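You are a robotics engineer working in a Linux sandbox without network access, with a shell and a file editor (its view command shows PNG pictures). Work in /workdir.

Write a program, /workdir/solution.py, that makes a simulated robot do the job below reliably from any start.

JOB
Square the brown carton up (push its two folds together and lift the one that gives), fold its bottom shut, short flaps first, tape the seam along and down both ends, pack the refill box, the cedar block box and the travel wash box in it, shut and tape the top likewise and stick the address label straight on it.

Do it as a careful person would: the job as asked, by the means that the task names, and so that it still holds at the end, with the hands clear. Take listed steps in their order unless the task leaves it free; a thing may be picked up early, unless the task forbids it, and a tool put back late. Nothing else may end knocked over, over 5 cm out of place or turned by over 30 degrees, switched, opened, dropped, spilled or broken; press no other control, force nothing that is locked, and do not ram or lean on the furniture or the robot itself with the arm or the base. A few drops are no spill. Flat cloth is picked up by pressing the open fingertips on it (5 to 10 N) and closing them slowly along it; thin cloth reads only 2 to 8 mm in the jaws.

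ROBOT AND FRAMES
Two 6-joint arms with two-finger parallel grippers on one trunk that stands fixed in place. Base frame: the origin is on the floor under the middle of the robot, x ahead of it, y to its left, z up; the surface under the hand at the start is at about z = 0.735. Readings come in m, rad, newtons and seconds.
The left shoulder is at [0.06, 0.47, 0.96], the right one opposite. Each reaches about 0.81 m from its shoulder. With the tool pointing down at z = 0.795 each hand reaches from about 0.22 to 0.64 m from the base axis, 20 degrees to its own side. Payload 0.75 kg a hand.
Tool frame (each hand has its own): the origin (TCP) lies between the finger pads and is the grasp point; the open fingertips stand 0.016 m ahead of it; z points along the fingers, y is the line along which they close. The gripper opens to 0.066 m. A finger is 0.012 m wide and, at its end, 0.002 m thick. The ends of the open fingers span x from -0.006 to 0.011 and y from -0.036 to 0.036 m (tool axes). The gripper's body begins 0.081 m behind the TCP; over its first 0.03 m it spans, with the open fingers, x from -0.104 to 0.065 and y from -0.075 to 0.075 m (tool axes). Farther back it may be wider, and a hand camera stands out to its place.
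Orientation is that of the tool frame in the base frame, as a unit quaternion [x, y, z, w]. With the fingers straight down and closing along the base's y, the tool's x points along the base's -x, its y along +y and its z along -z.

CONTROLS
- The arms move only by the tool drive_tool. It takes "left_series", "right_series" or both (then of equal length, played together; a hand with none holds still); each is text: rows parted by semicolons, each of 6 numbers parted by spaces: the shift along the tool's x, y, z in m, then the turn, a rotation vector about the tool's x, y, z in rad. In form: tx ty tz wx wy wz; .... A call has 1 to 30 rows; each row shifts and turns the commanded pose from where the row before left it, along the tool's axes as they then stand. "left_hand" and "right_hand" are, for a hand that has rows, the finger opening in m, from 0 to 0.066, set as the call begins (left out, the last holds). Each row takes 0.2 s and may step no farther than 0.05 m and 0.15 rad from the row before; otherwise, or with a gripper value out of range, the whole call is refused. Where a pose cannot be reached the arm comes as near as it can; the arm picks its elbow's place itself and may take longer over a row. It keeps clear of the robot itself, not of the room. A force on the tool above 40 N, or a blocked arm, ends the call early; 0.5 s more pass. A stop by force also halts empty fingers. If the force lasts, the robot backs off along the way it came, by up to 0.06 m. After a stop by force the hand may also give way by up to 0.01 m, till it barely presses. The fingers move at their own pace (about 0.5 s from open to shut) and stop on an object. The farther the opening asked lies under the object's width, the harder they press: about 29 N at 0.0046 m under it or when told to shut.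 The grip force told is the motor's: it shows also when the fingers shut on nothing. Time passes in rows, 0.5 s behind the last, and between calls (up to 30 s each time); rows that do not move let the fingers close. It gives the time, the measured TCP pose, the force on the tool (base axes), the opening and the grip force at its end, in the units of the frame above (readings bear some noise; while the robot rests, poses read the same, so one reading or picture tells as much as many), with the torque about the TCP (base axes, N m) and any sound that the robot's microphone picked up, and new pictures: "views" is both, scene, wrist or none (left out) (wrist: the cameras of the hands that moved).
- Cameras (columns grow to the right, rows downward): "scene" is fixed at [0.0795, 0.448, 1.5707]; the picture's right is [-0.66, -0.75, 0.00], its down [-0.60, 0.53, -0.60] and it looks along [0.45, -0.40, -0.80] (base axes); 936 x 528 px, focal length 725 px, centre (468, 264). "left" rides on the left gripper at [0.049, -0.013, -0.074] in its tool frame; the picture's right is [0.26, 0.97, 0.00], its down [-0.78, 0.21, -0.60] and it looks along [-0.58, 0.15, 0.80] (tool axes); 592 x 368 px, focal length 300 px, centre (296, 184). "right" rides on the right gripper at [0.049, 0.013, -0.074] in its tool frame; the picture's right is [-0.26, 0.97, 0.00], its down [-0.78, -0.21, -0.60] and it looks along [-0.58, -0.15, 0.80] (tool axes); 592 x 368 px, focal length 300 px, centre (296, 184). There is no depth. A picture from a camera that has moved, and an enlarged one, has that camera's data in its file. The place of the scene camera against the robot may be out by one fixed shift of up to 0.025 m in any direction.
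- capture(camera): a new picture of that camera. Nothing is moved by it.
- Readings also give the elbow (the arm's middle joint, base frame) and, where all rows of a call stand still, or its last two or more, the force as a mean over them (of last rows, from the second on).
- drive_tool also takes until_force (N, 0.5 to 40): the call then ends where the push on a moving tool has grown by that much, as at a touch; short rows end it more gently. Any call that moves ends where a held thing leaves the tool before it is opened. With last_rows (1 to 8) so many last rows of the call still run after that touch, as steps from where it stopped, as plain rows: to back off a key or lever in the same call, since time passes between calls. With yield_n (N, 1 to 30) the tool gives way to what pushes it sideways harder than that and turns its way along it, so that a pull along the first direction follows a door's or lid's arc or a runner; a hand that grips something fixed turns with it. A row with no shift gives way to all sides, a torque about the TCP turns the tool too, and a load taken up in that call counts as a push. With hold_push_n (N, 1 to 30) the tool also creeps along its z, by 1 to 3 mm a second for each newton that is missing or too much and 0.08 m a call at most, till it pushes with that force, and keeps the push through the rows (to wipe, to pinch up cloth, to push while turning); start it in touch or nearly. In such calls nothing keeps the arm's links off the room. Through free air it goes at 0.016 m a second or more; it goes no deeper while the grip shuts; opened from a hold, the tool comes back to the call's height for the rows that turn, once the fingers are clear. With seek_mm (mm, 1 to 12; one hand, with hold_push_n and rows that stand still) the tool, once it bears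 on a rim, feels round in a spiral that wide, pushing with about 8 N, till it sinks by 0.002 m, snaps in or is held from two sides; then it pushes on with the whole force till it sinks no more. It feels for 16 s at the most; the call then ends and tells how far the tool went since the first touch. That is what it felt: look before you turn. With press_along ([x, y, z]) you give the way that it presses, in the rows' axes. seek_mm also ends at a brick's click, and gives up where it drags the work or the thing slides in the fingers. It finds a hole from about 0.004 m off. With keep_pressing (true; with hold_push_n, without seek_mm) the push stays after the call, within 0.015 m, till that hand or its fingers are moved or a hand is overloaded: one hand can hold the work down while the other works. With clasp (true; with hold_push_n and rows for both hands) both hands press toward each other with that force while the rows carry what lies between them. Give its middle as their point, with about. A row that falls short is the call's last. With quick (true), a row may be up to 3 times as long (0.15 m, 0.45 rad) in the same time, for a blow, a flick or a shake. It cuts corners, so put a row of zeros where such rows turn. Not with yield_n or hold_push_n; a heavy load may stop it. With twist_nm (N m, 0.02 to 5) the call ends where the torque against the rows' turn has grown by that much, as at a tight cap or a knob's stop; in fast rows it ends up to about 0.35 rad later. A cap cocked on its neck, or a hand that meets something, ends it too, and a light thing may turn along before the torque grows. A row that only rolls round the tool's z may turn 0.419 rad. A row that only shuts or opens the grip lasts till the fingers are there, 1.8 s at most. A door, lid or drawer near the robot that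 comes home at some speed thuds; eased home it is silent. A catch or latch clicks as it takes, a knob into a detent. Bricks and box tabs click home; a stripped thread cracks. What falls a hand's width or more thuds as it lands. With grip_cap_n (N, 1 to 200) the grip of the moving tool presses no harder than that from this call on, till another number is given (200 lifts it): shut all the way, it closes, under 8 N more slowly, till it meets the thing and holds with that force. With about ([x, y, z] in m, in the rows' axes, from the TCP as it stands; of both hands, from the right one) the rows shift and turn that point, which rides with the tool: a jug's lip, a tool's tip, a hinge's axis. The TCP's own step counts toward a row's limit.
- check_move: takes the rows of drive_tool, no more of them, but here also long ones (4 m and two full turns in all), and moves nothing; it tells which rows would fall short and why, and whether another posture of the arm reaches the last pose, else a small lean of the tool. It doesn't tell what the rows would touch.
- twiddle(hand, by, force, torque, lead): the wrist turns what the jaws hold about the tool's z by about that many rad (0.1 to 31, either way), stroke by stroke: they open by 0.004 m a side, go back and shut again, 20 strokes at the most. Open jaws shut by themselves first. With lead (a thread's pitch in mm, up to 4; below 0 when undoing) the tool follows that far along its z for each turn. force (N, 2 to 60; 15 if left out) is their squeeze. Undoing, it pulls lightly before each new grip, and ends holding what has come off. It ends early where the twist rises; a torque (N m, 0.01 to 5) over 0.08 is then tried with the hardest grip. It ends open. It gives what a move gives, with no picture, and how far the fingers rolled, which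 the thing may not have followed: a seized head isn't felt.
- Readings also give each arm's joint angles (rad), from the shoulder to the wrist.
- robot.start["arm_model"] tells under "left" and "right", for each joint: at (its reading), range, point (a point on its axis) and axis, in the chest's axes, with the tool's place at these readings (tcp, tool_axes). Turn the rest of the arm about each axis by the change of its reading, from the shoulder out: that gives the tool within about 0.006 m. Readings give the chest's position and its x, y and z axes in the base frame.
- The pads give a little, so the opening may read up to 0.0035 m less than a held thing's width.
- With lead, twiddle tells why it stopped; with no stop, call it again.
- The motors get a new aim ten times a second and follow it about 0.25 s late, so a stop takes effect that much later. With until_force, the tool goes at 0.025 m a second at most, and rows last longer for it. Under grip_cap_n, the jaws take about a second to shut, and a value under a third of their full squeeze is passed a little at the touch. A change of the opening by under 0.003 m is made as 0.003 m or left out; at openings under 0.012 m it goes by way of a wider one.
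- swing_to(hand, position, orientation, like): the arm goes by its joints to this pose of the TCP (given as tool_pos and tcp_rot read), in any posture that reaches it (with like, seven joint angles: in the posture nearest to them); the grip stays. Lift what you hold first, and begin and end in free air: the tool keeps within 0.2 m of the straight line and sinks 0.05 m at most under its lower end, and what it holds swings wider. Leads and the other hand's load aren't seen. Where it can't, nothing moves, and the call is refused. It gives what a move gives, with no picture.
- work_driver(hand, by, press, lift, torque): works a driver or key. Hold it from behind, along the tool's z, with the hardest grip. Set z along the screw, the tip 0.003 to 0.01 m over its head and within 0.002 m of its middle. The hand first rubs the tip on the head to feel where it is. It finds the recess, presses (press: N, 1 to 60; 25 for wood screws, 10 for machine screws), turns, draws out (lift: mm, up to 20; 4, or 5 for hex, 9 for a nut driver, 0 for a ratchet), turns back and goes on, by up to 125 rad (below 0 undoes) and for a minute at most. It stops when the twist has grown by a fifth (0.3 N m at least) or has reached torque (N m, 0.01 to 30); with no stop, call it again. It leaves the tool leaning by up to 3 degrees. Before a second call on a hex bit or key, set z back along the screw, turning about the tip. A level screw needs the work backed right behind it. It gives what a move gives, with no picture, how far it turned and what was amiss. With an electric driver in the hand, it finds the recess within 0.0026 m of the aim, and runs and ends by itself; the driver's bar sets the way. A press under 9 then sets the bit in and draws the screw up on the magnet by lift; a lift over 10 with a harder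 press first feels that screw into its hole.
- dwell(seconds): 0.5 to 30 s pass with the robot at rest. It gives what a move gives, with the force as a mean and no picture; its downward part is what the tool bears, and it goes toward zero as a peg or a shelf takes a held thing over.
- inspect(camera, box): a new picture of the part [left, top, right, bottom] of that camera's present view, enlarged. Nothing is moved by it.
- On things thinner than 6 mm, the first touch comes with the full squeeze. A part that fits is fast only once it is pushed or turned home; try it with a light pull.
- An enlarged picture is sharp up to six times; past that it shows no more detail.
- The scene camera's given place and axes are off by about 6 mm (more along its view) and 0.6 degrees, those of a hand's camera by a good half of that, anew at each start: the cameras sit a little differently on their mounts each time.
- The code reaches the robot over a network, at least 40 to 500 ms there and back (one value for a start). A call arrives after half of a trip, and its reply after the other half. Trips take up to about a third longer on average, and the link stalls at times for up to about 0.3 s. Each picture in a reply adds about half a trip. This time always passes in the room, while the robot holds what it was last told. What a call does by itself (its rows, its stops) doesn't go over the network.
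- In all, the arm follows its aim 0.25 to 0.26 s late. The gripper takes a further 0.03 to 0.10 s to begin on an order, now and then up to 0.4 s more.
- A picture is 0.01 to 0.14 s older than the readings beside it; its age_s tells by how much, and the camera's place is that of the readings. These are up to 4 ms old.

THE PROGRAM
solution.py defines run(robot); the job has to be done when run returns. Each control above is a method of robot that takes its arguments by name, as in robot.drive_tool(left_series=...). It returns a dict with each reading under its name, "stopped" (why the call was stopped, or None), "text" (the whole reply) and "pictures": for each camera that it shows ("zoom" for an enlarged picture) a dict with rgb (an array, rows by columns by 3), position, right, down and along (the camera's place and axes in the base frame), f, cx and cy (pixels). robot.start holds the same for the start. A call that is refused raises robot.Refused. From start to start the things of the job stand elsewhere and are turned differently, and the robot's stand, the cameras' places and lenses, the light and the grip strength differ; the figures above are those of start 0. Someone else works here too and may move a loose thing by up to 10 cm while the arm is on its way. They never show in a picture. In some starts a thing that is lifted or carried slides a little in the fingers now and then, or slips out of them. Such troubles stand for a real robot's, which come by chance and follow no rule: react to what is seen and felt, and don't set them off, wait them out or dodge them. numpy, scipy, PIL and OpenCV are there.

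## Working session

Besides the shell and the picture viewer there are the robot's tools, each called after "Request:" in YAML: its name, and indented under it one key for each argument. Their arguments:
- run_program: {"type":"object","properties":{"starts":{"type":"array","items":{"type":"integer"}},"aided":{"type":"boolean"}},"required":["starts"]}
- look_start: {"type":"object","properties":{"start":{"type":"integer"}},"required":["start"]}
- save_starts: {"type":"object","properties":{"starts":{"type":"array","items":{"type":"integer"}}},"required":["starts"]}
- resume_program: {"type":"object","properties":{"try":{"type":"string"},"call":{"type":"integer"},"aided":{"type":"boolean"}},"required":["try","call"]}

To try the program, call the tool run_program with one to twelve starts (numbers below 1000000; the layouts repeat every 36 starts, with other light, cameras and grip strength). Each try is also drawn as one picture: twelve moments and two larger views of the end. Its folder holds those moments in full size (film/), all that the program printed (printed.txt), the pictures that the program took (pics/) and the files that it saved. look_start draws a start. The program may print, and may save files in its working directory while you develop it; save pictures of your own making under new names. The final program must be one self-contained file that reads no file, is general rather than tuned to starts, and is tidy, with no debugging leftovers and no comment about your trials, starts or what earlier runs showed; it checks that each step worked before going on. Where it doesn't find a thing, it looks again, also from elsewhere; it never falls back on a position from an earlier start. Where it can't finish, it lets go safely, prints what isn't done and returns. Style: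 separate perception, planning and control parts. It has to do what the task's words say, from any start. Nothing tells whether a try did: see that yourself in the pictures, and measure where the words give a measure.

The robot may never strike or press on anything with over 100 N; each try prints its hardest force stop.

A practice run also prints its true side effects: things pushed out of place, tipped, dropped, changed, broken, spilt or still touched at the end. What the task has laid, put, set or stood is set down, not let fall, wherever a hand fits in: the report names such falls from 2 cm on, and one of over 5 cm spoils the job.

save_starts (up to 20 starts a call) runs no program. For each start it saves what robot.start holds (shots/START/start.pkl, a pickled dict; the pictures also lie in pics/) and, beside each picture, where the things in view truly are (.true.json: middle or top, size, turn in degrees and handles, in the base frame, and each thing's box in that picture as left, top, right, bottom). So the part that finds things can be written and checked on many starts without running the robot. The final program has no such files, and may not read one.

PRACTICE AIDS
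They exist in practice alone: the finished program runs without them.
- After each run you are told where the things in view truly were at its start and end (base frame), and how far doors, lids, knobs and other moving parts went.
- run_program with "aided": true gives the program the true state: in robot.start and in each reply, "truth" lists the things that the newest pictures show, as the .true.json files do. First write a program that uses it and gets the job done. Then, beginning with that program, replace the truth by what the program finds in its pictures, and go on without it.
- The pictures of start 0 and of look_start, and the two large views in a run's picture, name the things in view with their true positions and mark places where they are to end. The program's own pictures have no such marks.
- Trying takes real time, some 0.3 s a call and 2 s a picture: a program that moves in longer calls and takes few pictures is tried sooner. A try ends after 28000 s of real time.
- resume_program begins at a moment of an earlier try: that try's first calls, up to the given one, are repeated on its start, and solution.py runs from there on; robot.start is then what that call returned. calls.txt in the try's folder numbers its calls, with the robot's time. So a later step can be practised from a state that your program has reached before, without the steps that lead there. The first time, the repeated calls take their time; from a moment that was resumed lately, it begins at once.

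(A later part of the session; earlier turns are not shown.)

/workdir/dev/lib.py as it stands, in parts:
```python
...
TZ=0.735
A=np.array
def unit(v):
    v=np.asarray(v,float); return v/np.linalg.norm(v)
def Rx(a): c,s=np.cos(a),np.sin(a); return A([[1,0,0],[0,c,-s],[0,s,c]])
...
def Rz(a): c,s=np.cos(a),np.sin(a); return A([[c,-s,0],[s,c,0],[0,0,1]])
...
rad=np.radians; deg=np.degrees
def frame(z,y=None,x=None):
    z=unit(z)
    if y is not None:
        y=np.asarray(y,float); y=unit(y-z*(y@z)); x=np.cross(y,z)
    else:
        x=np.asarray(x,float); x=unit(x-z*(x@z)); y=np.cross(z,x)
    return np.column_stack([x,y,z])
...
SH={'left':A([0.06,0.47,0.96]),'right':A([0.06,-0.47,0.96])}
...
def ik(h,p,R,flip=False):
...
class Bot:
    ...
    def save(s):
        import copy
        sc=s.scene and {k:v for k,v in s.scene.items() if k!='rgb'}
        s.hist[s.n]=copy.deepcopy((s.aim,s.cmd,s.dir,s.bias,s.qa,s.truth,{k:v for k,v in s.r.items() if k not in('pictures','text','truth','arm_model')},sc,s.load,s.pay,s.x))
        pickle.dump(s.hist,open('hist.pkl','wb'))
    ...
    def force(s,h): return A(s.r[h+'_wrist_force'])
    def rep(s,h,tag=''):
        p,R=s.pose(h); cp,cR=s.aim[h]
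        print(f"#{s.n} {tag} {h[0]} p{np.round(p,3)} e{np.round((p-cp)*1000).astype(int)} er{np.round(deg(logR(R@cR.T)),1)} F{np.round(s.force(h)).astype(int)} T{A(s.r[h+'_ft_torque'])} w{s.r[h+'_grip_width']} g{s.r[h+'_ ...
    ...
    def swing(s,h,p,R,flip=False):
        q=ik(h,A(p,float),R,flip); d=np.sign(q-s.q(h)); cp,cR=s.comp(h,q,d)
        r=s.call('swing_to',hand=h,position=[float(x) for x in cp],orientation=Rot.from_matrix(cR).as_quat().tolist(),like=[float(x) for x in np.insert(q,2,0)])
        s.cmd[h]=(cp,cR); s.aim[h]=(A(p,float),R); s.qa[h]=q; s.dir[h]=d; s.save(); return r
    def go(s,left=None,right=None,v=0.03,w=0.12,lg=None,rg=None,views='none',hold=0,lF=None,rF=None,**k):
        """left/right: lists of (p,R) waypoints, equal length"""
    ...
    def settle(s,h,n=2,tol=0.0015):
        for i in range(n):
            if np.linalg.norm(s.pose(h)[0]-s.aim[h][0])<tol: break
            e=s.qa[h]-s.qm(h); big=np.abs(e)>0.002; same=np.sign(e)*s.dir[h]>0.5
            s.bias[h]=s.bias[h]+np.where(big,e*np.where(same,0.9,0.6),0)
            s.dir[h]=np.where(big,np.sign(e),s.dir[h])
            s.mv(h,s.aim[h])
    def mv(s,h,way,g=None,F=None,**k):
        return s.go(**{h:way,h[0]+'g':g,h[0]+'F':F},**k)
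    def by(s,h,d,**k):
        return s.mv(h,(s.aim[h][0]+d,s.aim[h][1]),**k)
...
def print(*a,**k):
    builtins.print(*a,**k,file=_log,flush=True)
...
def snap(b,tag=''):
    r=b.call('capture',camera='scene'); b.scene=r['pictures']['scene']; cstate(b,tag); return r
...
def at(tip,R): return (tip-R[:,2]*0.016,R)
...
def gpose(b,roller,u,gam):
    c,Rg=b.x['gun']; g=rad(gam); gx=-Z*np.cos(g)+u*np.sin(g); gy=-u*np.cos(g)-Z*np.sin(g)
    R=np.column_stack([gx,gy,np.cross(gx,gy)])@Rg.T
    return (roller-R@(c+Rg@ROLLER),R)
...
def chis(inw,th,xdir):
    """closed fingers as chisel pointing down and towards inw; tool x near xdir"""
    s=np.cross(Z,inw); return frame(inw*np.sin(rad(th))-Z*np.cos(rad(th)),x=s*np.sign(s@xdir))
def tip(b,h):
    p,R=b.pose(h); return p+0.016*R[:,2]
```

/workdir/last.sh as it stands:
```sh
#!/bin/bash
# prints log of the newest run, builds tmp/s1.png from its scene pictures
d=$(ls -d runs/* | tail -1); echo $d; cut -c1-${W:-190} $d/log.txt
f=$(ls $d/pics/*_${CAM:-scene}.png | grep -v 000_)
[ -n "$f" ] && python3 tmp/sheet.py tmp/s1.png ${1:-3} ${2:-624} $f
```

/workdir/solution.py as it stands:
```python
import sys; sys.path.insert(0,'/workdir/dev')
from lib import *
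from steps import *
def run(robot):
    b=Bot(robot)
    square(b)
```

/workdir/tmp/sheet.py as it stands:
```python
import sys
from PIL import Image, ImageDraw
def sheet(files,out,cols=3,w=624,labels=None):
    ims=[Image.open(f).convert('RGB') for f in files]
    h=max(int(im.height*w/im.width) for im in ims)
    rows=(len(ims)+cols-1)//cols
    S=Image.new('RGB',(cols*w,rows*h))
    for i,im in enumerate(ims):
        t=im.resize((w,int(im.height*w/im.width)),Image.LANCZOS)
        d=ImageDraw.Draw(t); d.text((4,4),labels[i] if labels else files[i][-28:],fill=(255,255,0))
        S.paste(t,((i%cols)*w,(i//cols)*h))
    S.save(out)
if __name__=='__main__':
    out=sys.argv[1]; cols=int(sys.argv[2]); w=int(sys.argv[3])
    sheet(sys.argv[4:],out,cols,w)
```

Request:
run_program:
  starts: [26]
  aided: true

```text
start 26: the program ran to its end; ended at 48 s after 36 calls; force stops 0; side effects: none; picture: runs/025_start26/film.png
truly, at the start (base frame, m): brown carton middle [0.435, 0.12, 0.737], turned -90.0 degrees; refill box middle [0.344, 0.383, 0.755], turned -164.0 degrees; brown carton inside top [0.375, 0.12, 0.813], turned -90.0 degrees; cedar block box middle [0.652, 0.31, 0.75], turned 152.0 degrees; travel wash box middle [0.649, 0.154, 0.752], turned -96.0 degrees; address label middle [0.565, -0.275, 0.81], turned -90.0 degrees; brown carton back bottom flap middle [0.331, -0.03, 0.746], turned to 0.0 degrees (shut 90.0, open 0.0); brown carton back wall middle [0.435, -0.03, 0.746], turned to 178.0 degrees (shut 90.0, open 0.0); brown carton front bottom flap middle [0.331, 0.12, 0.737], turned to 0.0 degrees (shut 90.0, open 0.0); brown carton left bottom flap middle [0.335, 0.155, 0.743], turned to 0.0 degrees (shut 90.0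, open 0.0); brown carton back top flap middle [0.539, -0.03, 0.746], turned to 0.0 degrees (shut 90.0, open 0.0); brown carton left wall middle [0.435, 0.155, 0.743], turned to 2.0 degrees (shut 90.0, open 0.0); red tape gun middle [0.383, -0.316, 0.764], turned -70.0 degrees; brown carton left top flap middle [0.535, 0.155, 0.743], turned to 0.0 degrees (shut 90.0, open 0.0); brown carton front top flap middle [0.539, 0.12, 0.737], turned to 0.0 degrees (shut 90.0, open 0.0); label feeder middle [0.591, -0.275, 0.772], turned -90.0 degrees
truly, at the end (base frame, m): brown carton middle [0.434, 0.131, 0.737], turned -92.0 degrees; refill box middle [0.344, 0.383, 0.755], turned -164.0 degrees; brown carton inside top [0.374, 0.133, 0.813], turned -92.0 degrees; cedar block box middle [0.652, 0.31, 0.75], turned 152.0 degrees; travel wash box middle [0.649, 0.154, 0.752], turned -96.0 degrees; address label middle [0.565, -0.275, 0.81], turned -90.0 degrees; red tape gun middle [0.383, -0.316, 0.764], turned -70.0 degrees; brown carton right wall middle [0.428, -0.054, 0.739], turned to 2.0 degrees (shut 90.0, open 0.0); label feeder middle [0.591, -0.275, 0.772], turned -90.0 degrees; brown carton back wall middle [0.429, -0.019, 0.746], turned to 178.0 degrees (shut 90.0, open 0.0); brown carton right top flap middle [0.528, -0.057, 0.739], turned to 0.0 degrees (shut 90.0, open 0.0); brown carton left wall middle [0.435, 0.166, 0.743], turned to 2.0 degrees (shut 90.0, open 0.0); brown carton back top flap middle [0.533, -0.022, 0.746], turned to 0.4 degrees (shut 90.0, open 0.0); brown carton back bottom flap middle [0.325, -0.015, 0.746], turned to 0.4 degrees (shut 90.0, open 0.0); brown carton left bottom flap middle [0.335, 0.169, 0.744], turned to -0.5 degrees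 (shut 90.0, open 0.0); brown carton left top flap middle [0.535, 0.163, 0.743], turned to 0.3 degrees (shut 90.0, open 0.0)
truly, parts that move: brown carton back bottom flap turns from 90 (shut) to 0 (open) degrees: 0 at the start, 0 to 0.4 on the way, 0.4 at the end; brown carton back wall turns from 90 (shut) to 0 (open) degrees: 178 at the start, 177.9 to 178 on the way, 178 at the end; brown carton front bottom flap turns from 90 (shut) to 0 (open) degrees: 0 at the start, 0 to 0.6 on the way, 0.4 at the end; brown carton left bottom flap turns from 90 (shut) to 0 (open) degrees: 0 at the start, -0.5 to 0 on the way, -0.5 at the end; brown carton back top flap turns from 90 (shut) to 0 (open) degrees: 0 at the start, 0 to 0.4 on the way, 0.4 at the end; brown carton left wall turns from 90 (shut) to 0 (open) degrees: 2 at the start, 2 to 2.1 on the way, 2 at the end; brown carton left top flap turns from 90 (shut) to 0 (open) degrees: 0 at the start, 0 to 0.3 on the way, 0.3 at the end; brown carton front top flap turns from 90 (shut) to 0 (open) degrees: 0 at the start, 0 to 0 on the way, -0 at the end
```

```bash
cd /workdir && W=150 ./last.sh 4 480
```

```text
runs/025_start26
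touch 0.00122063273039974 0.0014609442943913642 10.4 4.7
  #13 F14 -16 18 gap 0.3693 C[0.437, 0.122, 0.749] y-90.0 t6 bw=178.0 lw=2.0
  #15 F18 -20 18 gap 0.3689 C[0.438, 0.122, 0.749] y-90.0 t6 bw=178.0 lw=2.0
  #17 F22 -15 15 gap 0.3389 C[0.432, 0.11, 0.763] y-90.0 t13 bw=178.0 fbf=0.5 lw=2.0
  #19 F25 -18 18 gap 0.3352 C[0.432, 0.11, 0.765] y-90.0 t14 bw=178.0 fbf=0.5 lw=2.0
#20 30 l p[0.431 0.206 0.757] e[ -4 -12   4] er[-0.2 -0.3 -1.3] F[-6  5  1] T[ 0.04 -0.06  0.  ] w0.0 g20 
#20  r p[ 0.424 -0.098  0.837] e[-11  16   5] er[ 0.5 -0.2  1.8] F[ 0 -3 -1] T[ 0.18 -0.07 -0.17] w0.066 g0 
  #21  C[0.429, 0.094, 0.775] y-90.0 t19 bw=178.0 fbf=0.6 lw=2.0
#22 60 l p[0.436 0.16  0.755] e[ 1 -4  3] er[-0.2 -0.6 -0.6] F[-5  9  1] T[ 0.08 -0.02 -0.02] w0.0 g20 
#22  r p[ 0.425 -0.102  0.882] e[-10   9   3] er[ 0.3 -0.1  1.4] F[-1 -5  0] T[ 0.13  0.09 -0.08] w0.066 g0 
  #23  C[0.432, 0.056, 0.793] y-91.0 t30 bw=178.0 fbf=0.6 lw=2.0
#24 85 l p[0.45  0.121 0.752] e[15 17  1] er[ 0.7 -1.   1.1] F[-1 15  6] T[ 0.15 -0.03 -0.16] w0.0 g20 
#24  r p[ 0.444 -0.129  0.904] e[  9 -11  12] er[ 0.1 -1.2 -0.9] F[  5 -10   7] T[0.21 0.26 0.06] w0.066 g0 
  #25  C[0.446, 0.019, 0.799] y-91.0 t35 bw=178.0 fbf=0.5 lw=2.1
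#26 96 l p[0.457 0.119 0.748] e[22 25 -1] er[ 1.1 -0.8  2.9] F[ 0 18  5] T[ 0.24 -0.03 -0.19] w0.0 g19 
#26  r p[ 0.455 -0.142  0.893] e[ 20 -35   1] er[-1.7 -0.6 -2.1] F[ -6 -27  15] T[0.41 0.07 0.36] w0.066 g0 
  #27  C[0.454, 0.013, 0.796] y-90.0 t33 bw=177.9 fbf=0.5 lw=2.1
  #29  C[0.434, 0.131, 0.737] y-92.0 t0 bbf=0.4 btf=0.4 bw=178.0 fbf=0.4 lbf=-0.5 lw=2.0
#30 120 r p[ 0.426 -0.058  0.864] e[-9  1 -9] er[-1.   0.6  1.2] F[-5 -5  1] T[-0.04  0.06  0.02] w0.066 g0 
  #31  C[0.434, 0.131, 0.737] y-92.0 t0 bbf=0.4 btf=0.4 bw=178.0 fbf=0.4 lbf=-0.5 lw=2.0
#32 142 r p[ 0.43  -0.036  0.832] e[-5 -1 -4] er[-0.8  0.5  0.6] F[-4 -4  2] T[-0.08  0.07 -0.01] w0.066 g0 
  #33  C[0.434, 0.131, 0.737] y-92.0 t0 bbf=0.4 btf=0.4 bw=178.0 fbf=0.4 lbf=-0.5 lw=2.0
  #36  C[0.434, 0.131, 0.737] y-92.0 t0 bbf=0.4 btf=0.4 bw=178.0 fbf=0.4 lbf=-0.5 lw=2.0
```

View /workdir/tmp/s1.png

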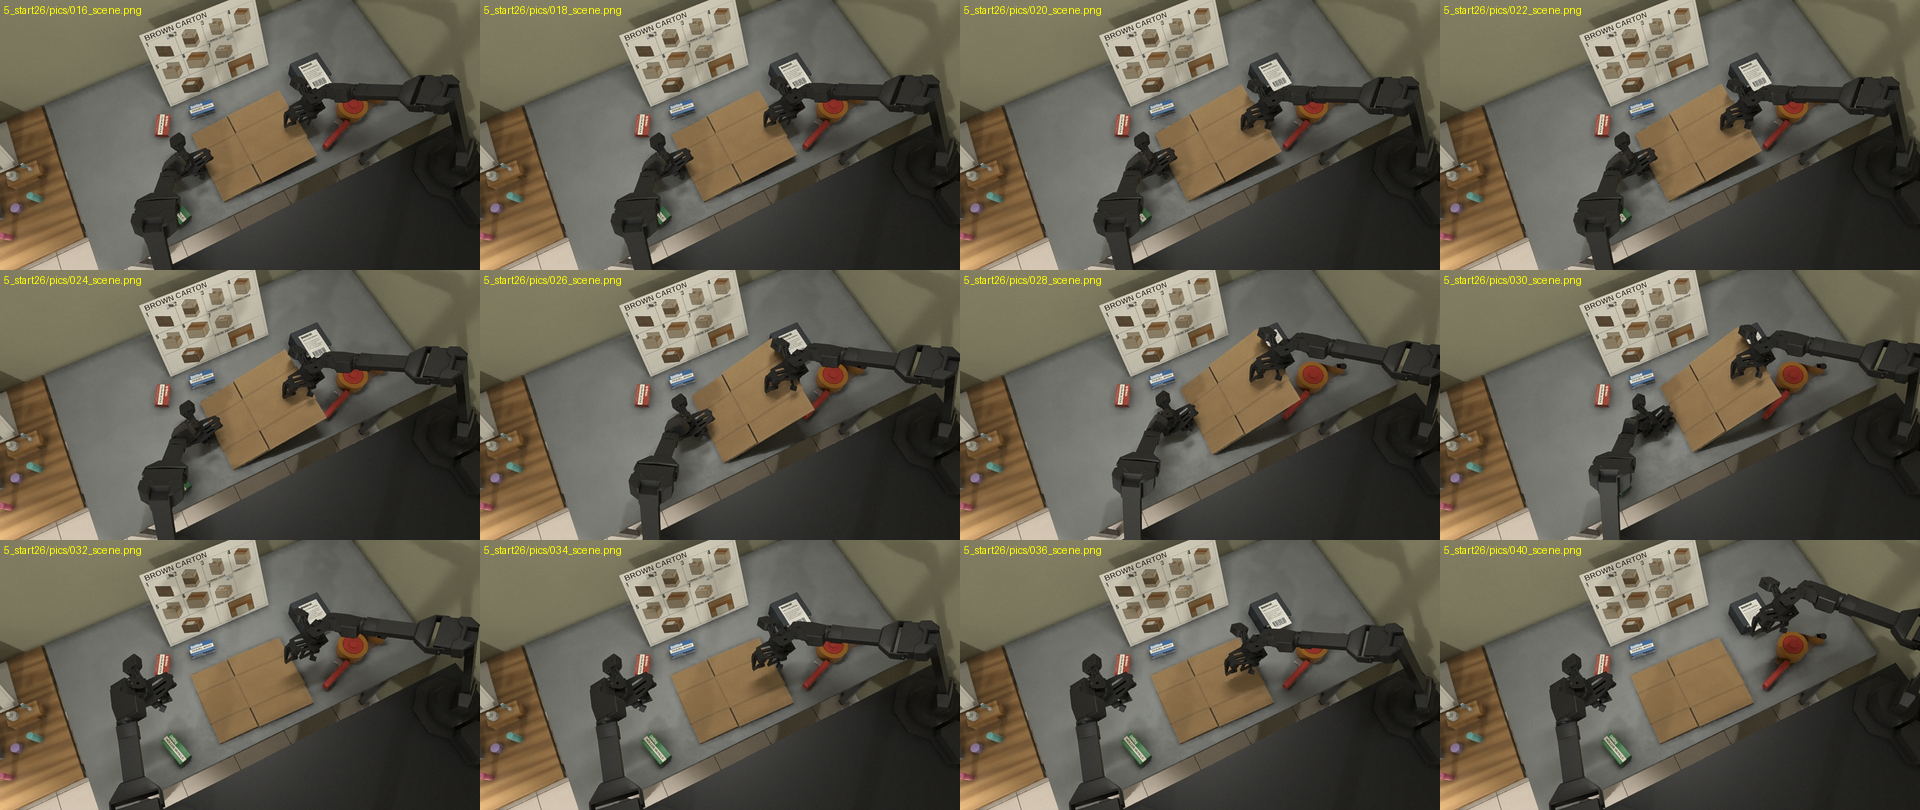

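```bash
cd /workdir
cat > dev/steps.py <<'E'
from lib import *
def square(b,amax=142):
    c=b.truth['c']; C=A(c['centre']); C[2]=TZ; ex=Rz(rad(c['yaw']))@X
    Rr=chis(-ex,25,-X); o=ex*np.cos(rad(25))-Z*np.sin(rad(25))
    L=lambda x,z,th=25: at(C+x*ex+z*Z,chis(ex,th,-X)); R=lambda x,z: at(C+x*ex+z*Z-0.033*o,Rr)
    b.swing('left',*L(-0.128,0.06)); b.swing('right',*R(0.274,0.06))
    b.go(L(-0.128,0.015),R(0.274,0.015),lg=0,rg=0.066); b.settle('left'); b.settle('right')
    b.go(L(-0.128,-0.002),R(0.274,-0.001),v=0.005)
    rt=lambda: tip(b,'right')+0.033*o
    zl=tip(b,'left')[2]-TZ; zr=rt()[2]-TZ; print('touch',zl,zr,b.force('left')[2],b.force('right')[2])
    b.go(L(-0.126,zl+0.0025),R(0.272,zr+0.008),v=0.005); b.settle('left',tol=0.0007); b.settle('right',tol=0.0007)
    b.go(L(-0.112,zl+0.0025),R(0.260,zr+0.008),v=0.005)
    b.go(b.aim['left'],b.aim['right'],lF=10*ex,rF=-10*ex,hold=3)
    gap=lambda: (rt()-tip(b,'left'))@ex
    print('z',tip(b,'left')[2]-TZ-zl,rt()[2]-TZ-zr,gap())
    b.go(b.aim['left'],R(0.257,zr+0.048),v=0.005)
    for F in (14,18,22,25):
        d=unit(ex+0.11*Z)
        b.go(b.aim['left'],b.aim['right'],lF=F*d,rF=-F*d,hold=6); snap(b,f"F{F} {b.force('left')@ex:.0f} {b.force('right')@ex:.0f} gap {gap():.4f}")
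        if b.truth['c left wall']['now']>8: break
    else: return False
    rtip=lambda a,hx: (hx+0.15*np.cos(rad(a)),zr+0.003+0.15*np.sin(rad(a)))
    def step(al,F,P=0):
        ls,rs=[],[]
        for a in al:
            hx=0.26-0.15*max(np.cos(rad(a)),0)
            ls.append(L(hx-0.222,zl+0.0025,max(25,a-48))); rs.append(R(*rtip(a,hx)))
        d=unit((0.22+0.15*np.cos(rad(a)))*ex+0.15*np.sin(rad(a))*Z)
        b.go(ls,rs,lF=F*d,rF=-F*d-P*Z,v=0.012); b.rep('left',a); b.rep('right'); snap(b)
    step([20,25,30],11); step(range(35,61,5),9); step(range(65,86,5),6); step([90,96],5,7)
    b.mv('left',[L(-0.01,0.02,48),L(-0.09,0.1,40),L(-0.2,0.25,25)],F=0*Z); snap(b)
    for al,F in ((range(100,121,5),-3*ex-8*Z),(list(range(125,amax,5))+[amax],-1*ex-5*Z)):
        b.mv('right',[R(*rtip(a,0.26)) for a in al],F=F,v=0.01); b.rep('right',al[-1]); snap(b)
    b.mv('right',[R(*(A(rtip(a,0.26))+[0.0,0.005])) for a in range(amax,84,-5)],F=0*Z,v=0.01)
    b.by('right',0.08*Z+0.05*ex); snap(b)
    return True
E
python3 dev/dry.py 26 2>&1 | tail -2
```

```text
dry ok
```

Request:
run_program:
  starts: [26]
  aided: true

```text
start 26: the program ran to its end; ended at 48 s after 36 calls; force stops 0; side effects: none; picture: runs/026_start26/film.png
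truly, at the start (base frame, m): brown carton middle [0.435, 0.12, 0.737], turned -90.0 degrees; refill box middle [0.344, 0.383, 0.755], turned -164.0 degrees; brown carton inside top [0.375, 0.12, 0.813], turned -90.0 degrees; cedar block box middle [0.652, 0.31, 0.75], turned 152.0 degrees; travel wash box middle [0.649, 0.154, 0.752], turned -96.0 degrees; address label middle [0.565, -0.275, 0.81], turned -90.0 degrees; brown carton back bottom flap middle [0.331, -0.03, 0.746], turned to 0.0 degrees (shut 90.0, open 0.0); brown carton back wall middle [0.435, -0.03, 0.746], turned to 178.0 degrees (shut 90.0, open 0.0); brown carton front bottom flap middle [0.331, 0.12, 0.737], turned to 0.0 degrees (shut 90.0, open 0.0); brown carton left bottom flap middle [0.335, 0.155, 0.743], turned to 0.0 degrees (shut 90.0, open 0.0); brown carton back top flap middle [0.539, -0.03, 0.746], turned to 0.0 degrees (shut 90.0, open 0.0); brown carton left wall middle [0.435, 0.155, 0.743], turned to 2.0 degrees (shut 90.0, open 0.0); red tape gun middle [0.383, -0.316, 0.764], turned -70.0 degrees; brown carton left top flap middle [0.535, 0.155, 0.743], turned to 0.0 degrees (shut 90.0, open 0.0); brown carton front top flap middle [0.539, 0.12, 0.737], turned to 0.0 degrees (shut 90.0, open 0.0); label feeder middle [0.591, -0.275, 0.772], turned -90.0 degrees
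truly, at the end (base frame, m): brown carton middle [0.43, -0.018, 0.737], turned -89.0 degrees; refill box middle [0.344, 0.383, 0.755], turned -164.0 degrees; cedar block box middle [0.652, 0.31, 0.75], turned 152.0 degrees; travel wash box middle [0.649, 0.154, 0.752], turned -96.0 degrees; address label middle [0.565, -0.275, 0.81], turned -90.0 degrees; brown carton back wall middle [0.43, -0.031, 0.89], turned to 94.9 degrees (shut 90.0, open 0.0); brown carton right wall middle [0.431, -0.136, 0.813], turned to 85.1 degrees (shut 90.0, open 0.0); brown carton back bottom flap middle [0.326, -0.032, 0.89], turned to 0.0 degrees (shut 90.0, open 0.0); brown carton back top flap middle [0.534, -0.029, 0.89], turned to 0.0 degrees (shut 90.0, open 0.0); brown carton right bottom flap middle [0.331, -0.138, 0.813], turned to -0.0 degrees (shut 90.0, open 0.0); brown carton right top flap middle [0.531, -0.135, 0.813], turned to -0.0 degrees (shut 90.0, open 0.0); red tape gun middle [0.383, -0.316, 0.764], turned -70.0 degrees; label feeder middle [0.591, -0.275, 0.772], turned -90.0 degrees; brown carton left wall middle [0.428, 0.087, 0.814], turned to 85.1 degrees (shut 90.0, open 0.0); brown carton left top flap middle [0.528, 0.089, 0.814], turned to 0.0 degrees (shut 90.0, open 0.0); brown carton front bottom flap middle [0.326, -0.019, 0.737], turned to 0.2 degrees (shut 90.0, open 0.0)
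truly, parts that move: brown carton back bottom flap turns from 90 (shut) to 0 (open) degrees: 0 at the start, 0 to 0 on the way, 0 at the end; brown carton back wall turns from 90 (shut) to 0 (open) degrees: 178 at the start, 45 to 178 on the way, 94.9 at the end; brown carton front bottom flap turns from 90 (shut) to 0 (open) degrees: 0 at the start, 0 to 0.2 on the way, 0.2 at the end; brown carton left bottom flap turns from 90 (shut) to 0 (open) degrees: 0 at the start, 0 to 0 on the way, 0 at the end; brown carton back top flap turns from 90 (shut) to 0 (open) degrees: 0 at the start, 0 to 0 on the way, 0 at the end; brown carton left wall turns from 90 (shut) to 0 (open) degrees: 2 at the start, 2 to 135 on the way, 85.1 at the end; brown carton left top flap turns from 90 (shut) to 0 (open) degrees: 0 at the start, 0 to 0 on the way, 0 at the end; brown carton front top flap turns from 90 (shut) to 0 (open) degrees: 0 at the start, 0 to 0 on the way, 0 at the end
```

```bash
cd /workdir && W=150 ./last.sh 4 480
```

```text
runs/026_start26
touch 0.0011942481573589125 0.0016747009145449132 10.4 4.2
z 0.0017838358891859585 0.00927315806388651 0.3719401981020716
  #17 F14 -16 16 gap 0.3698 C[0.436, 0.122, 0.747] y-90.0 t5 bw=175.7 lw=4.3
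  #19 F18 -20 19 gap 0.3656 C[0.435, 0.12, 0.737] y-90.0 t0 bw=161.8 lw=18.2
#20 30 l p[0.439 0.223 0.754] e[4 4 1] er[ 0.2 -0.4 -0.1] F[-5 14  1] T[ 0.12  0.1  -0.14] w0.0 g19 
#20  r p[ 0.432 -0.113  0.846] e[-3  4  3] er[ 0.1 -0.5  0.8] F[  0 -11   0] T[-0.29 -0.09 -0.04] w0.066 g0 
  #21  C[0.434, 0.104, 0.737] y-91.0 t0 bw=148.5 lw=31.5
#22 60 l p[0.435 0.16  0.757] e[ 0 -4  3] er[-0.1 -0.4 -0.7] F[-5  9  0] T[ 0.07 -0.06 -0.04] w0.0 g19 
#22  r p[ 0.432 -0.112  0.904] e[-3  5  5] er[ 0.4 -0.6  0.6] F[ 0 -6  2] T[-0.22 -0.03  0.04] w0.066 g0 
  #23  C[0.432, 0.04, 0.739] y-90.0 t1 bw=112.9 lw=67.1
#24 85 l p[0.439 0.105 0.755] e[4 0 3] er[-0.3 -0.4  0.3] F[ 1  4 -1] T[-0.39 -0.12  0.08] w0.0 g20 
#24  r p[ 0.431 -0.117  0.916] e[-4  0 -1] er[-0.3  0.1  0.8] F[-1 -6 -1] T[-0.1   0.02 -0.03] w0.066 g0 
  #25  C[0.433, -0.018, 0.739] y-91.0 t1 bw=91.9 lw=88.1
#26 96 l p[0.435 0.092 0.752] e[ 0 -2  2] er[-0.2  0.1 -0.4] F[ 1  3 -1] T[-0.24 -0.05  0.13] w0.0 g19 
#26  r p[ 0.431 -0.104  0.916] e[-4 -3 -2] er[-0.4  0.3  0.3] F[-4 -6  8] T[-0.28  0.08  0.06] w0.0659 g0 
  #27  C[0.431, -0.034, 0.739] y-91.0 t1 bw=80.8 lw=99.2
  #29  C[0.43, -0.033, 0.737] y-90.0 t0 bw=80.8 lw=99.2
#30 120 r p[ 0.43  -0.041  0.892] e[-5  0 -6] er[-0.6  0.4  0.7] F[-4 -5  3] T[-0.07  0.03  0.04] w0.0658 g0 
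  #31  C[0.429, -0.033, 0.737] y-90.0 t0 bw=56.0 lw=124.0 rw=124.0
#32 142 r p[0.439 0.001 0.874] e[ 4 -1 14] er[ 0.8 -0.8  0.1] F[-7 -9 14] T[-0.5   0.06  0.  ] w0.0657 g0 
  #33  C[0.436, -0.013, 0.737] y-90.0 t0 bw=45.0 lw=135.0 rw=135.0
  #36  C[0.43, -0.018, 0.737] y-89.0 t0 bw=94.9 lw=85.1 rw=85.1
```

```bash
cd /workdir
cat > tmp/reach.py <<'E'
import sys; sys.path.insert(0,'/workdir/dev')
from lib import *
class B: pass
for th in (47.6,30):
  b=B(); t=rad(th); gx=A([np.cos(t),0,np.sin(t)]); gy=A([0,-1.,0]); Rg=np.column_stack([gx,gy,np.cross(gx,gy)]); b.x={'gun':(0.058*gx+A([0.004,-0.017,-0.008]),Rg)}
  for c in ((0.38,-0.03),(0.35,-0.03),(0.38,0.03),(0.42,-0.03)):
    for yaw in (0,20,35,50,65,90):
        u=Rz(rad(yaw))@Y; o=[]
        for s,h,g in ((-0.14,-0.05,20),(-0.125,0.012,5),(0,0.012,-25),(0.125,0.012,-45),(0.14,-0.055,-45),(0.14,-0.055,-10)):
            p,R=gpose(b,A([c[0],c[1],0.945+h])+s*u,u,g); w=p-0.2*R[:,2]
            o.append(np.linalg.norm(w-SH['right']))
        print(th,c,yaw,np.round(o,2))
E
python3 tmp/reach.py
```

```text
47.6 (0.38, -0.03) 0 [0.35 0.46 0.67 0.85 0.85 0.69]
47.6 (0.38, -0.03) 20 [0.41 0.48 0.62 0.77 0.76 0.63]
47.6 (0.38, -0.03) 35 [0.47 0.51 0.58 0.7  0.69 0.59]
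47.6 (0.38, -0.03) 50 [0.55 0.56 0.55 0.62 0.61 0.54]
47.6 (0.38, -0.03) 65 [0.62 0.6  0.52 0.54 0.52 0.5 ]
47.6 (0.38, -0.03) 90 [0.73 0.69 0.49 0.41 0.37 0.44]
47.6 (0.35, -0.03) 0 [0.33 0.45 0.66 0.84 0.84 0.69]
47.6 (0.35, -0.03) 20 [0.39 0.47 0.61 0.77 0.76 0.63]
47.6 (0.35, -0.03) 35 [0.45 0.5  0.58 0.7  0.69 0.58]
47.6 (0.35, -0.03) 50 [0.52 0.54 0.54 0.63 0.61 0.53]
47.6 (0.35, -0.03) 65 [0.59 0.58 0.51 0.55 0.52 0.49]
47.6 (0.35, -0.03) 90 [0.7  0.66 0.48 0.41 0.38 0.43]
47.6 (0.38, 0.03) 0 [0.38 0.5  0.72 0.91 0.9  0.75]
47.6 (0.38, 0.03) 20 [0.43 0.51 0.67 0.83 0.82 0.69]
47.6 (0.38, 0.03) 35 [0.49 0.54 0.63 0.76 0.75 0.64]
47.6 (0.38, 0.03) 50 [0.57 0.58 0.6  0.68 0.66 0.59]
47.6 (0.38, 0.03) 65 [0.64 0.63 0.56 0.59 0.58 0.54]
47.6 (0.38, 0.03) 90 [0.76 0.72 0.53 0.46 0.42 0.49]
47.6 (0.42, -0.03) 0 [0.37 0.48 0.68 0.86 0.86 0.71]
47.6 (0.42, -0.03) 20 [0.44 0.5  0.63 0.78 0.77 0.64]
47.6 (0.42, -0.03) 35 [0.51 0.54 0.59 0.7  0.69 0.6 ]
47.6 (0.42, -0.03) 50 [0.58 0.58 0.56 0.62 0.61 0.55]
47.6 (0.42, -0.03) 65 [0.65 0.63 0.53 0.54 0.52 0.51]
47.6 (0.42, -0.03) 90 [0.76 0.72 0.51 0.41 0.37 0.46]
30 (0.38, -0.03) 0 [0.31 0.42 0.63 0.8  0.8  0.66]
30 (0.38, -0.03) 20 [0.35 0.43 0.57 0.72 0.71 0.59]
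30 (0.38, -0.03) 35 [0.42 0.46 0.53 0.65 0.64 0.54]
30 (0.38, -0.03) 50 [0.49 0.5  0.49 0.57 0.55 0.48]
30 (0.38, -0.03) 65 [0.57 0.55 0.47 0.48 0.46 0.44]
30 (0.38, -0.03) 90 [0.69 0.65 0.45 0.36 0.32 0.39]
30 (0.35, -0.03) 0 [0.29 0.41 0.62 0.8  0.79 0.65]
30 (0.35, -0.03) 20 [0.33 0.41 0.56 0.72 0.71 0.59]
30 (0.35, -0.03) 35 [0.39 0.44 0.52 0.65 0.64 0.53]
30 (0.35, -0.03) 50 [0.47 0.48 0.48 0.57 0.55 0.48]
30 (0.35, -0.03) 65 [0.54 0.53 0.46 0.49 0.47 0.43]
30 (0.35, -0.03) 90 [0.66 0.62 0.44 0.36 0.32 0.38]
30 (0.38, 0.03) 0 [0.34 0.46 0.68 0.86 0.86 0.71]
30 (0.38, 0.03) 20 [0.38 0.46 0.62 0.78 0.77 0.65]
30 (0.38, 0.03) 35 [0.44 0.48 0.58 0.7  0.69 0.59]
30 (0.38, 0.03) 50 [0.51 0.53 0.54 0.62 0.61 0.54]
30 (0.38, 0.03) 65 [0.59 0.58 0.51 0.54 0.52 0.49]
30 (0.38, 0.03) 90 [0.71 0.67 0.49 0.41 0.37 0.44]
30 (0.42, -0.03) 0 [0.33 0.43 0.64 0.81 0.81 0.67]
30 (0.42, -0.03) 20 [0.38 0.45 0.58 0.72 0.72 0.6 ]
30 (0.42, -0.03) 35 [0.45 0.48 0.54 0.65 0.64 0.55]
30 (0.42, -0.03) 50 [0.53 0.53 0.5  0.57 0.55 0.49]
30 (0.42, -0.03) 65 [0.6  0.58 0.48 0.48 0.46 0.45]
30 (0.42, -0.03) 90 [0.72 0.68 0.48 0.36 0.32 0.41]
```

```bash
cd /workdir && cat >> dev/steps.py <<'E'
def cpose(b):
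    """centre, axes (ex, front normal, top) of the squared carton from truth (lying)"""
    c=b.truth['c']; ex=Rz(rad(c['yaw']))@X; a=rad(b.truth['c left wall']['now'])
    return A(c['centre'])+0.0765*(np.sin(a)*Z+np.cos(a)*ex),np.column_stack([ex,-Z,np.cross(ex,-Z)])
def clasp_pose(C,Rc,h,beta,gap=0,off=-0.01):
    sg=-1 if h=='left' else 1; out=sg*Rc[:,0]; m=-Rc[:,1]; be=rad(beta)
    z=-out*np.cos(be)-m*np.sin(be); R=frame(z,x=-m)
    corner=-0.006 if beta>0 else 0.011
    return at(C+out*(0.113+gap)+off*Rc[:,2]-R[:,0]*corner*min(1,abs(beta)/10),R)
def standup(b,spot,yaw):
    C,R0=cpose(b); ex=R0[:,0]
    for h in H:
        p,R=clasp_pose(C,R0,h,40,0.03); b.swing(h,p+0.1*Z,R)
    b.go(clasp_pose(C,R0,'left',40,0.02),clasp_pose(C,R0,'right',40,0.02),lg=0.066,rg=0.066,v=0.02)
    for h in H: b.bias[h]*=0.5; b.settle(h)
    b.go(clasp_pose(C,R0,'left',40),clasp_pose(C,R0,'right',40),v=0.01)
    F=7
    b.go(b.aim['left'],b.aim['right'],lF=F*ex,rF=-F*ex,hold=3); b.rep('left'); b.rep('right'); snap(b)
    dy=rad(yaw)-np.arctan2(ex[0],-ex[1]); ts=np.linspace(0,1,13)
    for part in (ts[:5],ts[5:9],ts[9:]):
        ls,rs=[],[]
        for t in part:
            ph=np.pi/2*t; Rc=Rz(dy*t)@R0@Rx(-ph); P=C+(A([*spot,0])-C)*t; P[2]=TZ+0.1405*np.sin(ph)+0.078*np.cos(ph)+0.02
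            ls.append(clasp_pose(P,Rc,'left',40-10*t)); rs.append(clasp_pose(P,Rc,'right',40-65*t))
        b.go(ls,rs,lF=F*Rc[:,0],rF=-F*Rc[:,0],v=0.02,w=0.1); b.rep('left'); b.rep('right'); snap(b)
    P[2]=TZ+0.1405
    b.go(clasp_pose(P,Rc,'left',30),clasp_pose(P,Rc,'right',-25),v=0.005); snap(b)
    b.go(b.aim['left'],b.aim['right'],lF=0*Z,rF=0*Z,hold=3)
    b.go(clasp_pose(P,Rc,'left',30,0.03),clasp_pose(P,Rc,'right',-25,0.03),v=0.01)
    b.go(clasp_pose(P+0.1*Z,Rc,'left',30,0.06),clasp_pose(P+0.1*Z,Rc,'right',-25,0.06)); snap(b)
    b.x['carton']=(P,Rc); b.save()
E
cat > solution.py <<'E'
import sys; sys.path.insert(0,'/workdir/dev')
from lib import *
from steps import *
def run(robot):
    b=Bot(robot,('026_start26',36))
    standup(b,(0.37,-0.05),55)
    for n,t in b.truth.items():
        if n[0]=='c' and t['at']==b.n: print(n,t.get('centre'),t.get('pivot'),t.get('axis'))
E
python3 dev/dry.py 026_start26 36 2>&1 | tail -2
```

```text
                                       ^^^^^^^^^^^^^^^^^^^^^^^^^^^^^^^^^^^^^^
ValueError: limit left [0.2652 0.0268 0.9055] [ 1.139   0.5145  2.3249 -3.1369  1.2687 -1.5722]
```

```bash
cd /workdir && sed -i "s/b.swing(h,p+0.1\*Z,R)/b.swing(h,p+0.1*Z,R,h=='left')/" dev/steps.py && python3 dev/dry.py 026_start26 36 2>&1 | tail -2; python3 - <<'E'
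import sys; sys.path.insert(0,'/workdir/dev')
from steps import *
C=A([0.43,-0.025,0.813]); R0=np.column_stack([-Y,-Z,X])
for h,b0,b1 in (('left',40,30),('right',40,-25)):
  for t in np.linspace(0,1,7):
    ph=np.pi/2*t; Rc=Rz(rad(55)*t)@R0@Rx(-ph); P=C+(A([.37,-.05,0])-C)*t; P[2]=TZ+0.1405*np.sin(ph)+0.078*np.cos(ph)+0.02
    print(h,deg(ik(h,*clasp_pose(P,Rc,h,b0+(b1-b0)*t))).round())
E
```

```text
dry ok
left [  31.   32.  104.   76.   43. -118.]
left [  32.   26.  108.   78.   45. -100.]
left [ 34.  21. 114.  87.  46. -89.]
left [ 38.  18. 121. 103.  47. -85.]
left [ 44.  17. 128. 127.  50. -88.]
left [ 53.  21. 133. 154.  59. -92.]
left [  65.   29.  133. -180.   73.  -90.]
right [  24.   29.  110.   75.   46. -124.]
right [  19.   36.   96.   69.   71. -111.]
right [ 17.  44.  83.  71.  89. -97.]
right [ 16.  51.  72.  76. 101. -81.]
right [ 17.  57.  65.  83. 105. -62.]
right [ 18.  60.  60.  86. 104. -45.]
right [ 18.  60.  60.  84. 100. -31.]
```

Request:
resume_program:
  try: "026_start26"
  call: 36
  aided: true

```text
start 26: the program ran to its end; ended at 77 s after 22 calls; force stops 0; side effects: none; picture: runs/027_start26/film.png
truly, at the start (base frame, m): brown carton middle [0.435, 0.12, 0.737], turned -90.0 degrees; refill box middle [0.344, 0.383, 0.755], turned -164.0 degrees; brown carton inside top [0.375, 0.12, 0.813], turned -90.0 degrees; cedar block box middle [0.652, 0.31, 0.75], turned 152.0 degrees; travel wash box middle [0.649, 0.154, 0.752], turned -96.0 degrees; address label middle [0.565, -0.275, 0.81], turned -90.0 degrees; brown carton back bottom flap middle [0.331, -0.03, 0.746], turned to 0.0 degrees (shut 90.0, open 0.0); brown carton back wall middle [0.435, -0.03, 0.746], turned to 178.0 degrees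 (shut 90.0, open 0.0); brown carton front bottom flap middle [0.331, 0.12, 0.737], turned to 0.0 degrees (shut 90.0, open 0.0); brown carton left bottom flap middle [0.335, 0.155, 0.743], turned to 0.0 degrees (shut 90.0, open 0.0); brown carton back top flap middle [0.539, -0.03, 0.746], turned to 0.0 degrees (shut 90.0, open 0.0); brown carton left wall middle [0.435, 0.155, 0.743], turned to 2.0 degrees (shut 90.0, open 0.0); red tape gun middle [0.383, -0.316, 0.764], turned -70.0 degrees; brown carton left top flap middle [0.535, 0.155, 0.743], turned to 0.0 degrees (shut 90.0, open 0.0); brown carton front top flap middle [0.539, 0.12, 0.737], turned to 0.0 degrees (shut 90.0, open 0.0); label feeder middle [0.591, -0.275, 0.772], turned -90.0 degrees
truly, at the end (base frame, m): brown carton middle [0.402, 0.045, 0.737], turned -42.0 degrees; refill box middle [0.344, 0.383, 0.755], turned -164.0 degrees; cedar block box middle [0.652, 0.31, 0.75], turned 152.0 degrees; travel wash box middle [0.649, 0.154, 0.752], turned -96.0 degrees; address label middle [0.565, -0.275, 0.81], turned -90.0 degrees; brown carton left bottom flap middle [0.275, 0.025, 0.808], turned to 0.6 degrees (shut 90.0, open 0.0); brown carton right bottom flap middle [0.44, -0.124, 0.807], turned to 1.3 degrees (shut 90.0, open 0.0); brown carton back bottom flap middle [0.378, -0.073, 0.877], turned to 0.3 degrees (shut 90.0, open 0.0); brown carton right wall middle [0.508, -0.05, 0.806], turned to 66.0 degrees (shut 90.0, open 0.0); brown carton back wall middle [0.447, 0.005, 0.878], turned to 114.0 degrees (shut 90.0, open 0.0); brown carton left wall middle [0.341, 0.099, 0.808], turned to 66.0 degrees (shut 90.0, open 0.0); label feeder middle [0.591, -0.275, 0.772], turned -90.0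 degrees; brown carton right top flap middle [0.574, 0.025, 0.806], turned to -0.0 degrees (shut 90.0, open 0.0); brown carton back top flap middle [0.516, 0.082, 0.877], turned to 0.1 degrees (shut 90.0, open 0.0); brown carton left top flap middle [0.408, 0.174, 0.808], turned to 0.0 degrees (shut 90.0, open 0.0); brown carton front bottom flap middle [0.333, -0.032, 0.737], turned to 0.9 degrees (shut 90.0, open 0.0)
truly, parts that move: brown carton back bottom flap turns from 90 (shut) to 0 (open) degrees: 0 at the start, 0 to 4.3 on the way, 0.3 at the end; brown carton back wall turns from 90 (shut) to 0 (open) degrees: 178 at the start, 45 to 178 on the way, 114 at the end; brown carton front bottom flap turns from 90 (shut) to 0 (open) degrees: 0 at the start, 0 to 5.8 on the way, 0.9 at the end; brown carton left bottom flap turns from 90 (shut) to 0 (open) degrees: 0 at the start, -0.9 to 0.6 on the way, 0.6 at the end; brown carton back top flap turns from 90 (shut) to 0 (open) degrees: 0 at the start, 0 to 0.1 on the way, 0.1 at the end; brown carton left wall turns from 90 (shut) to 0 (open) degrees: 2 at the start, 2 to 135 on the way, 66 at the end; brown carton left top flap turns from 90 (shut) to 0 (open) degrees: 0 at the start, 0 to 0 on the way, 0 at the end; brown carton front top flap turns from 90 (shut) to 0 (open) degrees: 0 at the start, 0 to 0.5 on the way, 0.5 at the end
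```

```bash
cd /workdir && W=150 ./last.sh 3 624
```

```text
runs/027_start26
#45  l p[0.417 0.1   0.819] e[-1 -4  0] er[-0.  -0.3 -0.6] F[-2  6  2] T[ 0.06  0.   -0.02] w0.066 g0 
#45  r p[ 0.422 -0.149  0.82 ] e[-1  5  1] er[0.  0.  0.4] F[-5 -7  2] T[-0.04  0.01  0.13] w0.066 g0 
  #46  C[0.429, -0.018, 0.742] y-90.0 t3 bw=100.7 lw=79.3 rw=79.3
#47  l p[0.364 0.082 0.905] e[ 2 -5  3] er[-0.3 -0.6 -0.4] F[ 3  0 -2] T[ 0.13 -0.1   0.03] w0.066 g0 
#47  r p[ 0.435 -0.148  0.898] e[-9 11  1] er[-0.5 -0.1  1.9] F[-5 -4  1] T[-0.06 -0.08 -0.01] w0.066 g0 
  #48  C[0.444, 0.014, 0.761] y-81.0 t13 bw=119.2 lw=60.8 rw=60.8
#49  l p[0.321 0.06  0.931] e[11 -1  4] er[-0.5 -0.8  0.6] F[0 2 2] T[0.19 0.03 0.06] w0.0659 g0 
#49  r p[ 0.455 -0.136  0.927] e[-11  10   1] er[-0.5 -0.5  2.3] F[-6 -5  2] T[ 0.05 -0.04  0.05] w0.066 g0 
  #50  C[0.426, 0.012, 0.777] y-60.0 t21 bw=119.3 lw=60.7 rw=60.7
#51  l p[0.287 0.029 0.921] e[22  2 16] er[-2.5 -1.8  2.6] F[-2  8 13] T[ 0.3  -0.11 -0.05] w0.0637 g0 
#51  r p[ 0.476 -0.119  0.91 ] e[-5  4  4] er[-0.3 -0.1  1.2] F[ 8 -3  1] T[0.28 0.19 0.08] w0.066 g0 
  #52  C[0.406, 0.052, 0.781] y-40.0 t21 bbf=4.2 bw=124.7 fbf=5.2 lbf=-0.6 lw=55.3 rw=55.3
  #54  C[0.406, 0.051, 0.774] y-40.0 t17 bw=124.0 fbf=5.7 lbf=-0.8 lw=56.0 rw=56.0
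  #58  C[0.402, 0.045, 0.737] y-42.0 t0 bw=114.0 fbf=0.9 ftf=0.5 lbf=0.6 lw=66.0
c [0.402, 0.045, 0.737] None None
c inside None None None
cedar block box [0.652, 0.31, 0.75] None None
c back bottom flap [0.378, -0.073, 0.877] [0.403, -0.044, 0.878] [0.74, -0.67, 0.0]
c back wall [0.447, 0.005, 0.878] [0.529, -0.069, 0.876] [-0.67, -0.74, 0.0]
c front bottom flap [0.333, -0.032, 0.737] [0.358, -0.004, 0.737] [-0.74, 0.67, 0.0]
c left bottom flap [0.275, 0.025, 0.808] [0.3, 0.053, 0.808] [0.3, -0.27, 0.91]
c back top flap [0.516, 0.082, 0.877] [0.491, 0.053, 0.878] [-0.74, 0.67, 0.0]
c left wall [0.341, 0.099, 0.808] [0.365, 0.078, 0.876] [-0.67, -0.74, 0.0]
c left top flap [0.408, 0.174, 0.808] [0.383, 0.145, 0.808] [-0.3, 0.27, -0.91]
c front top flap [0.471, 0.122, 0.737] [0.446, 0.094, 0.737] [0.74, -0.67, 0.0]
```

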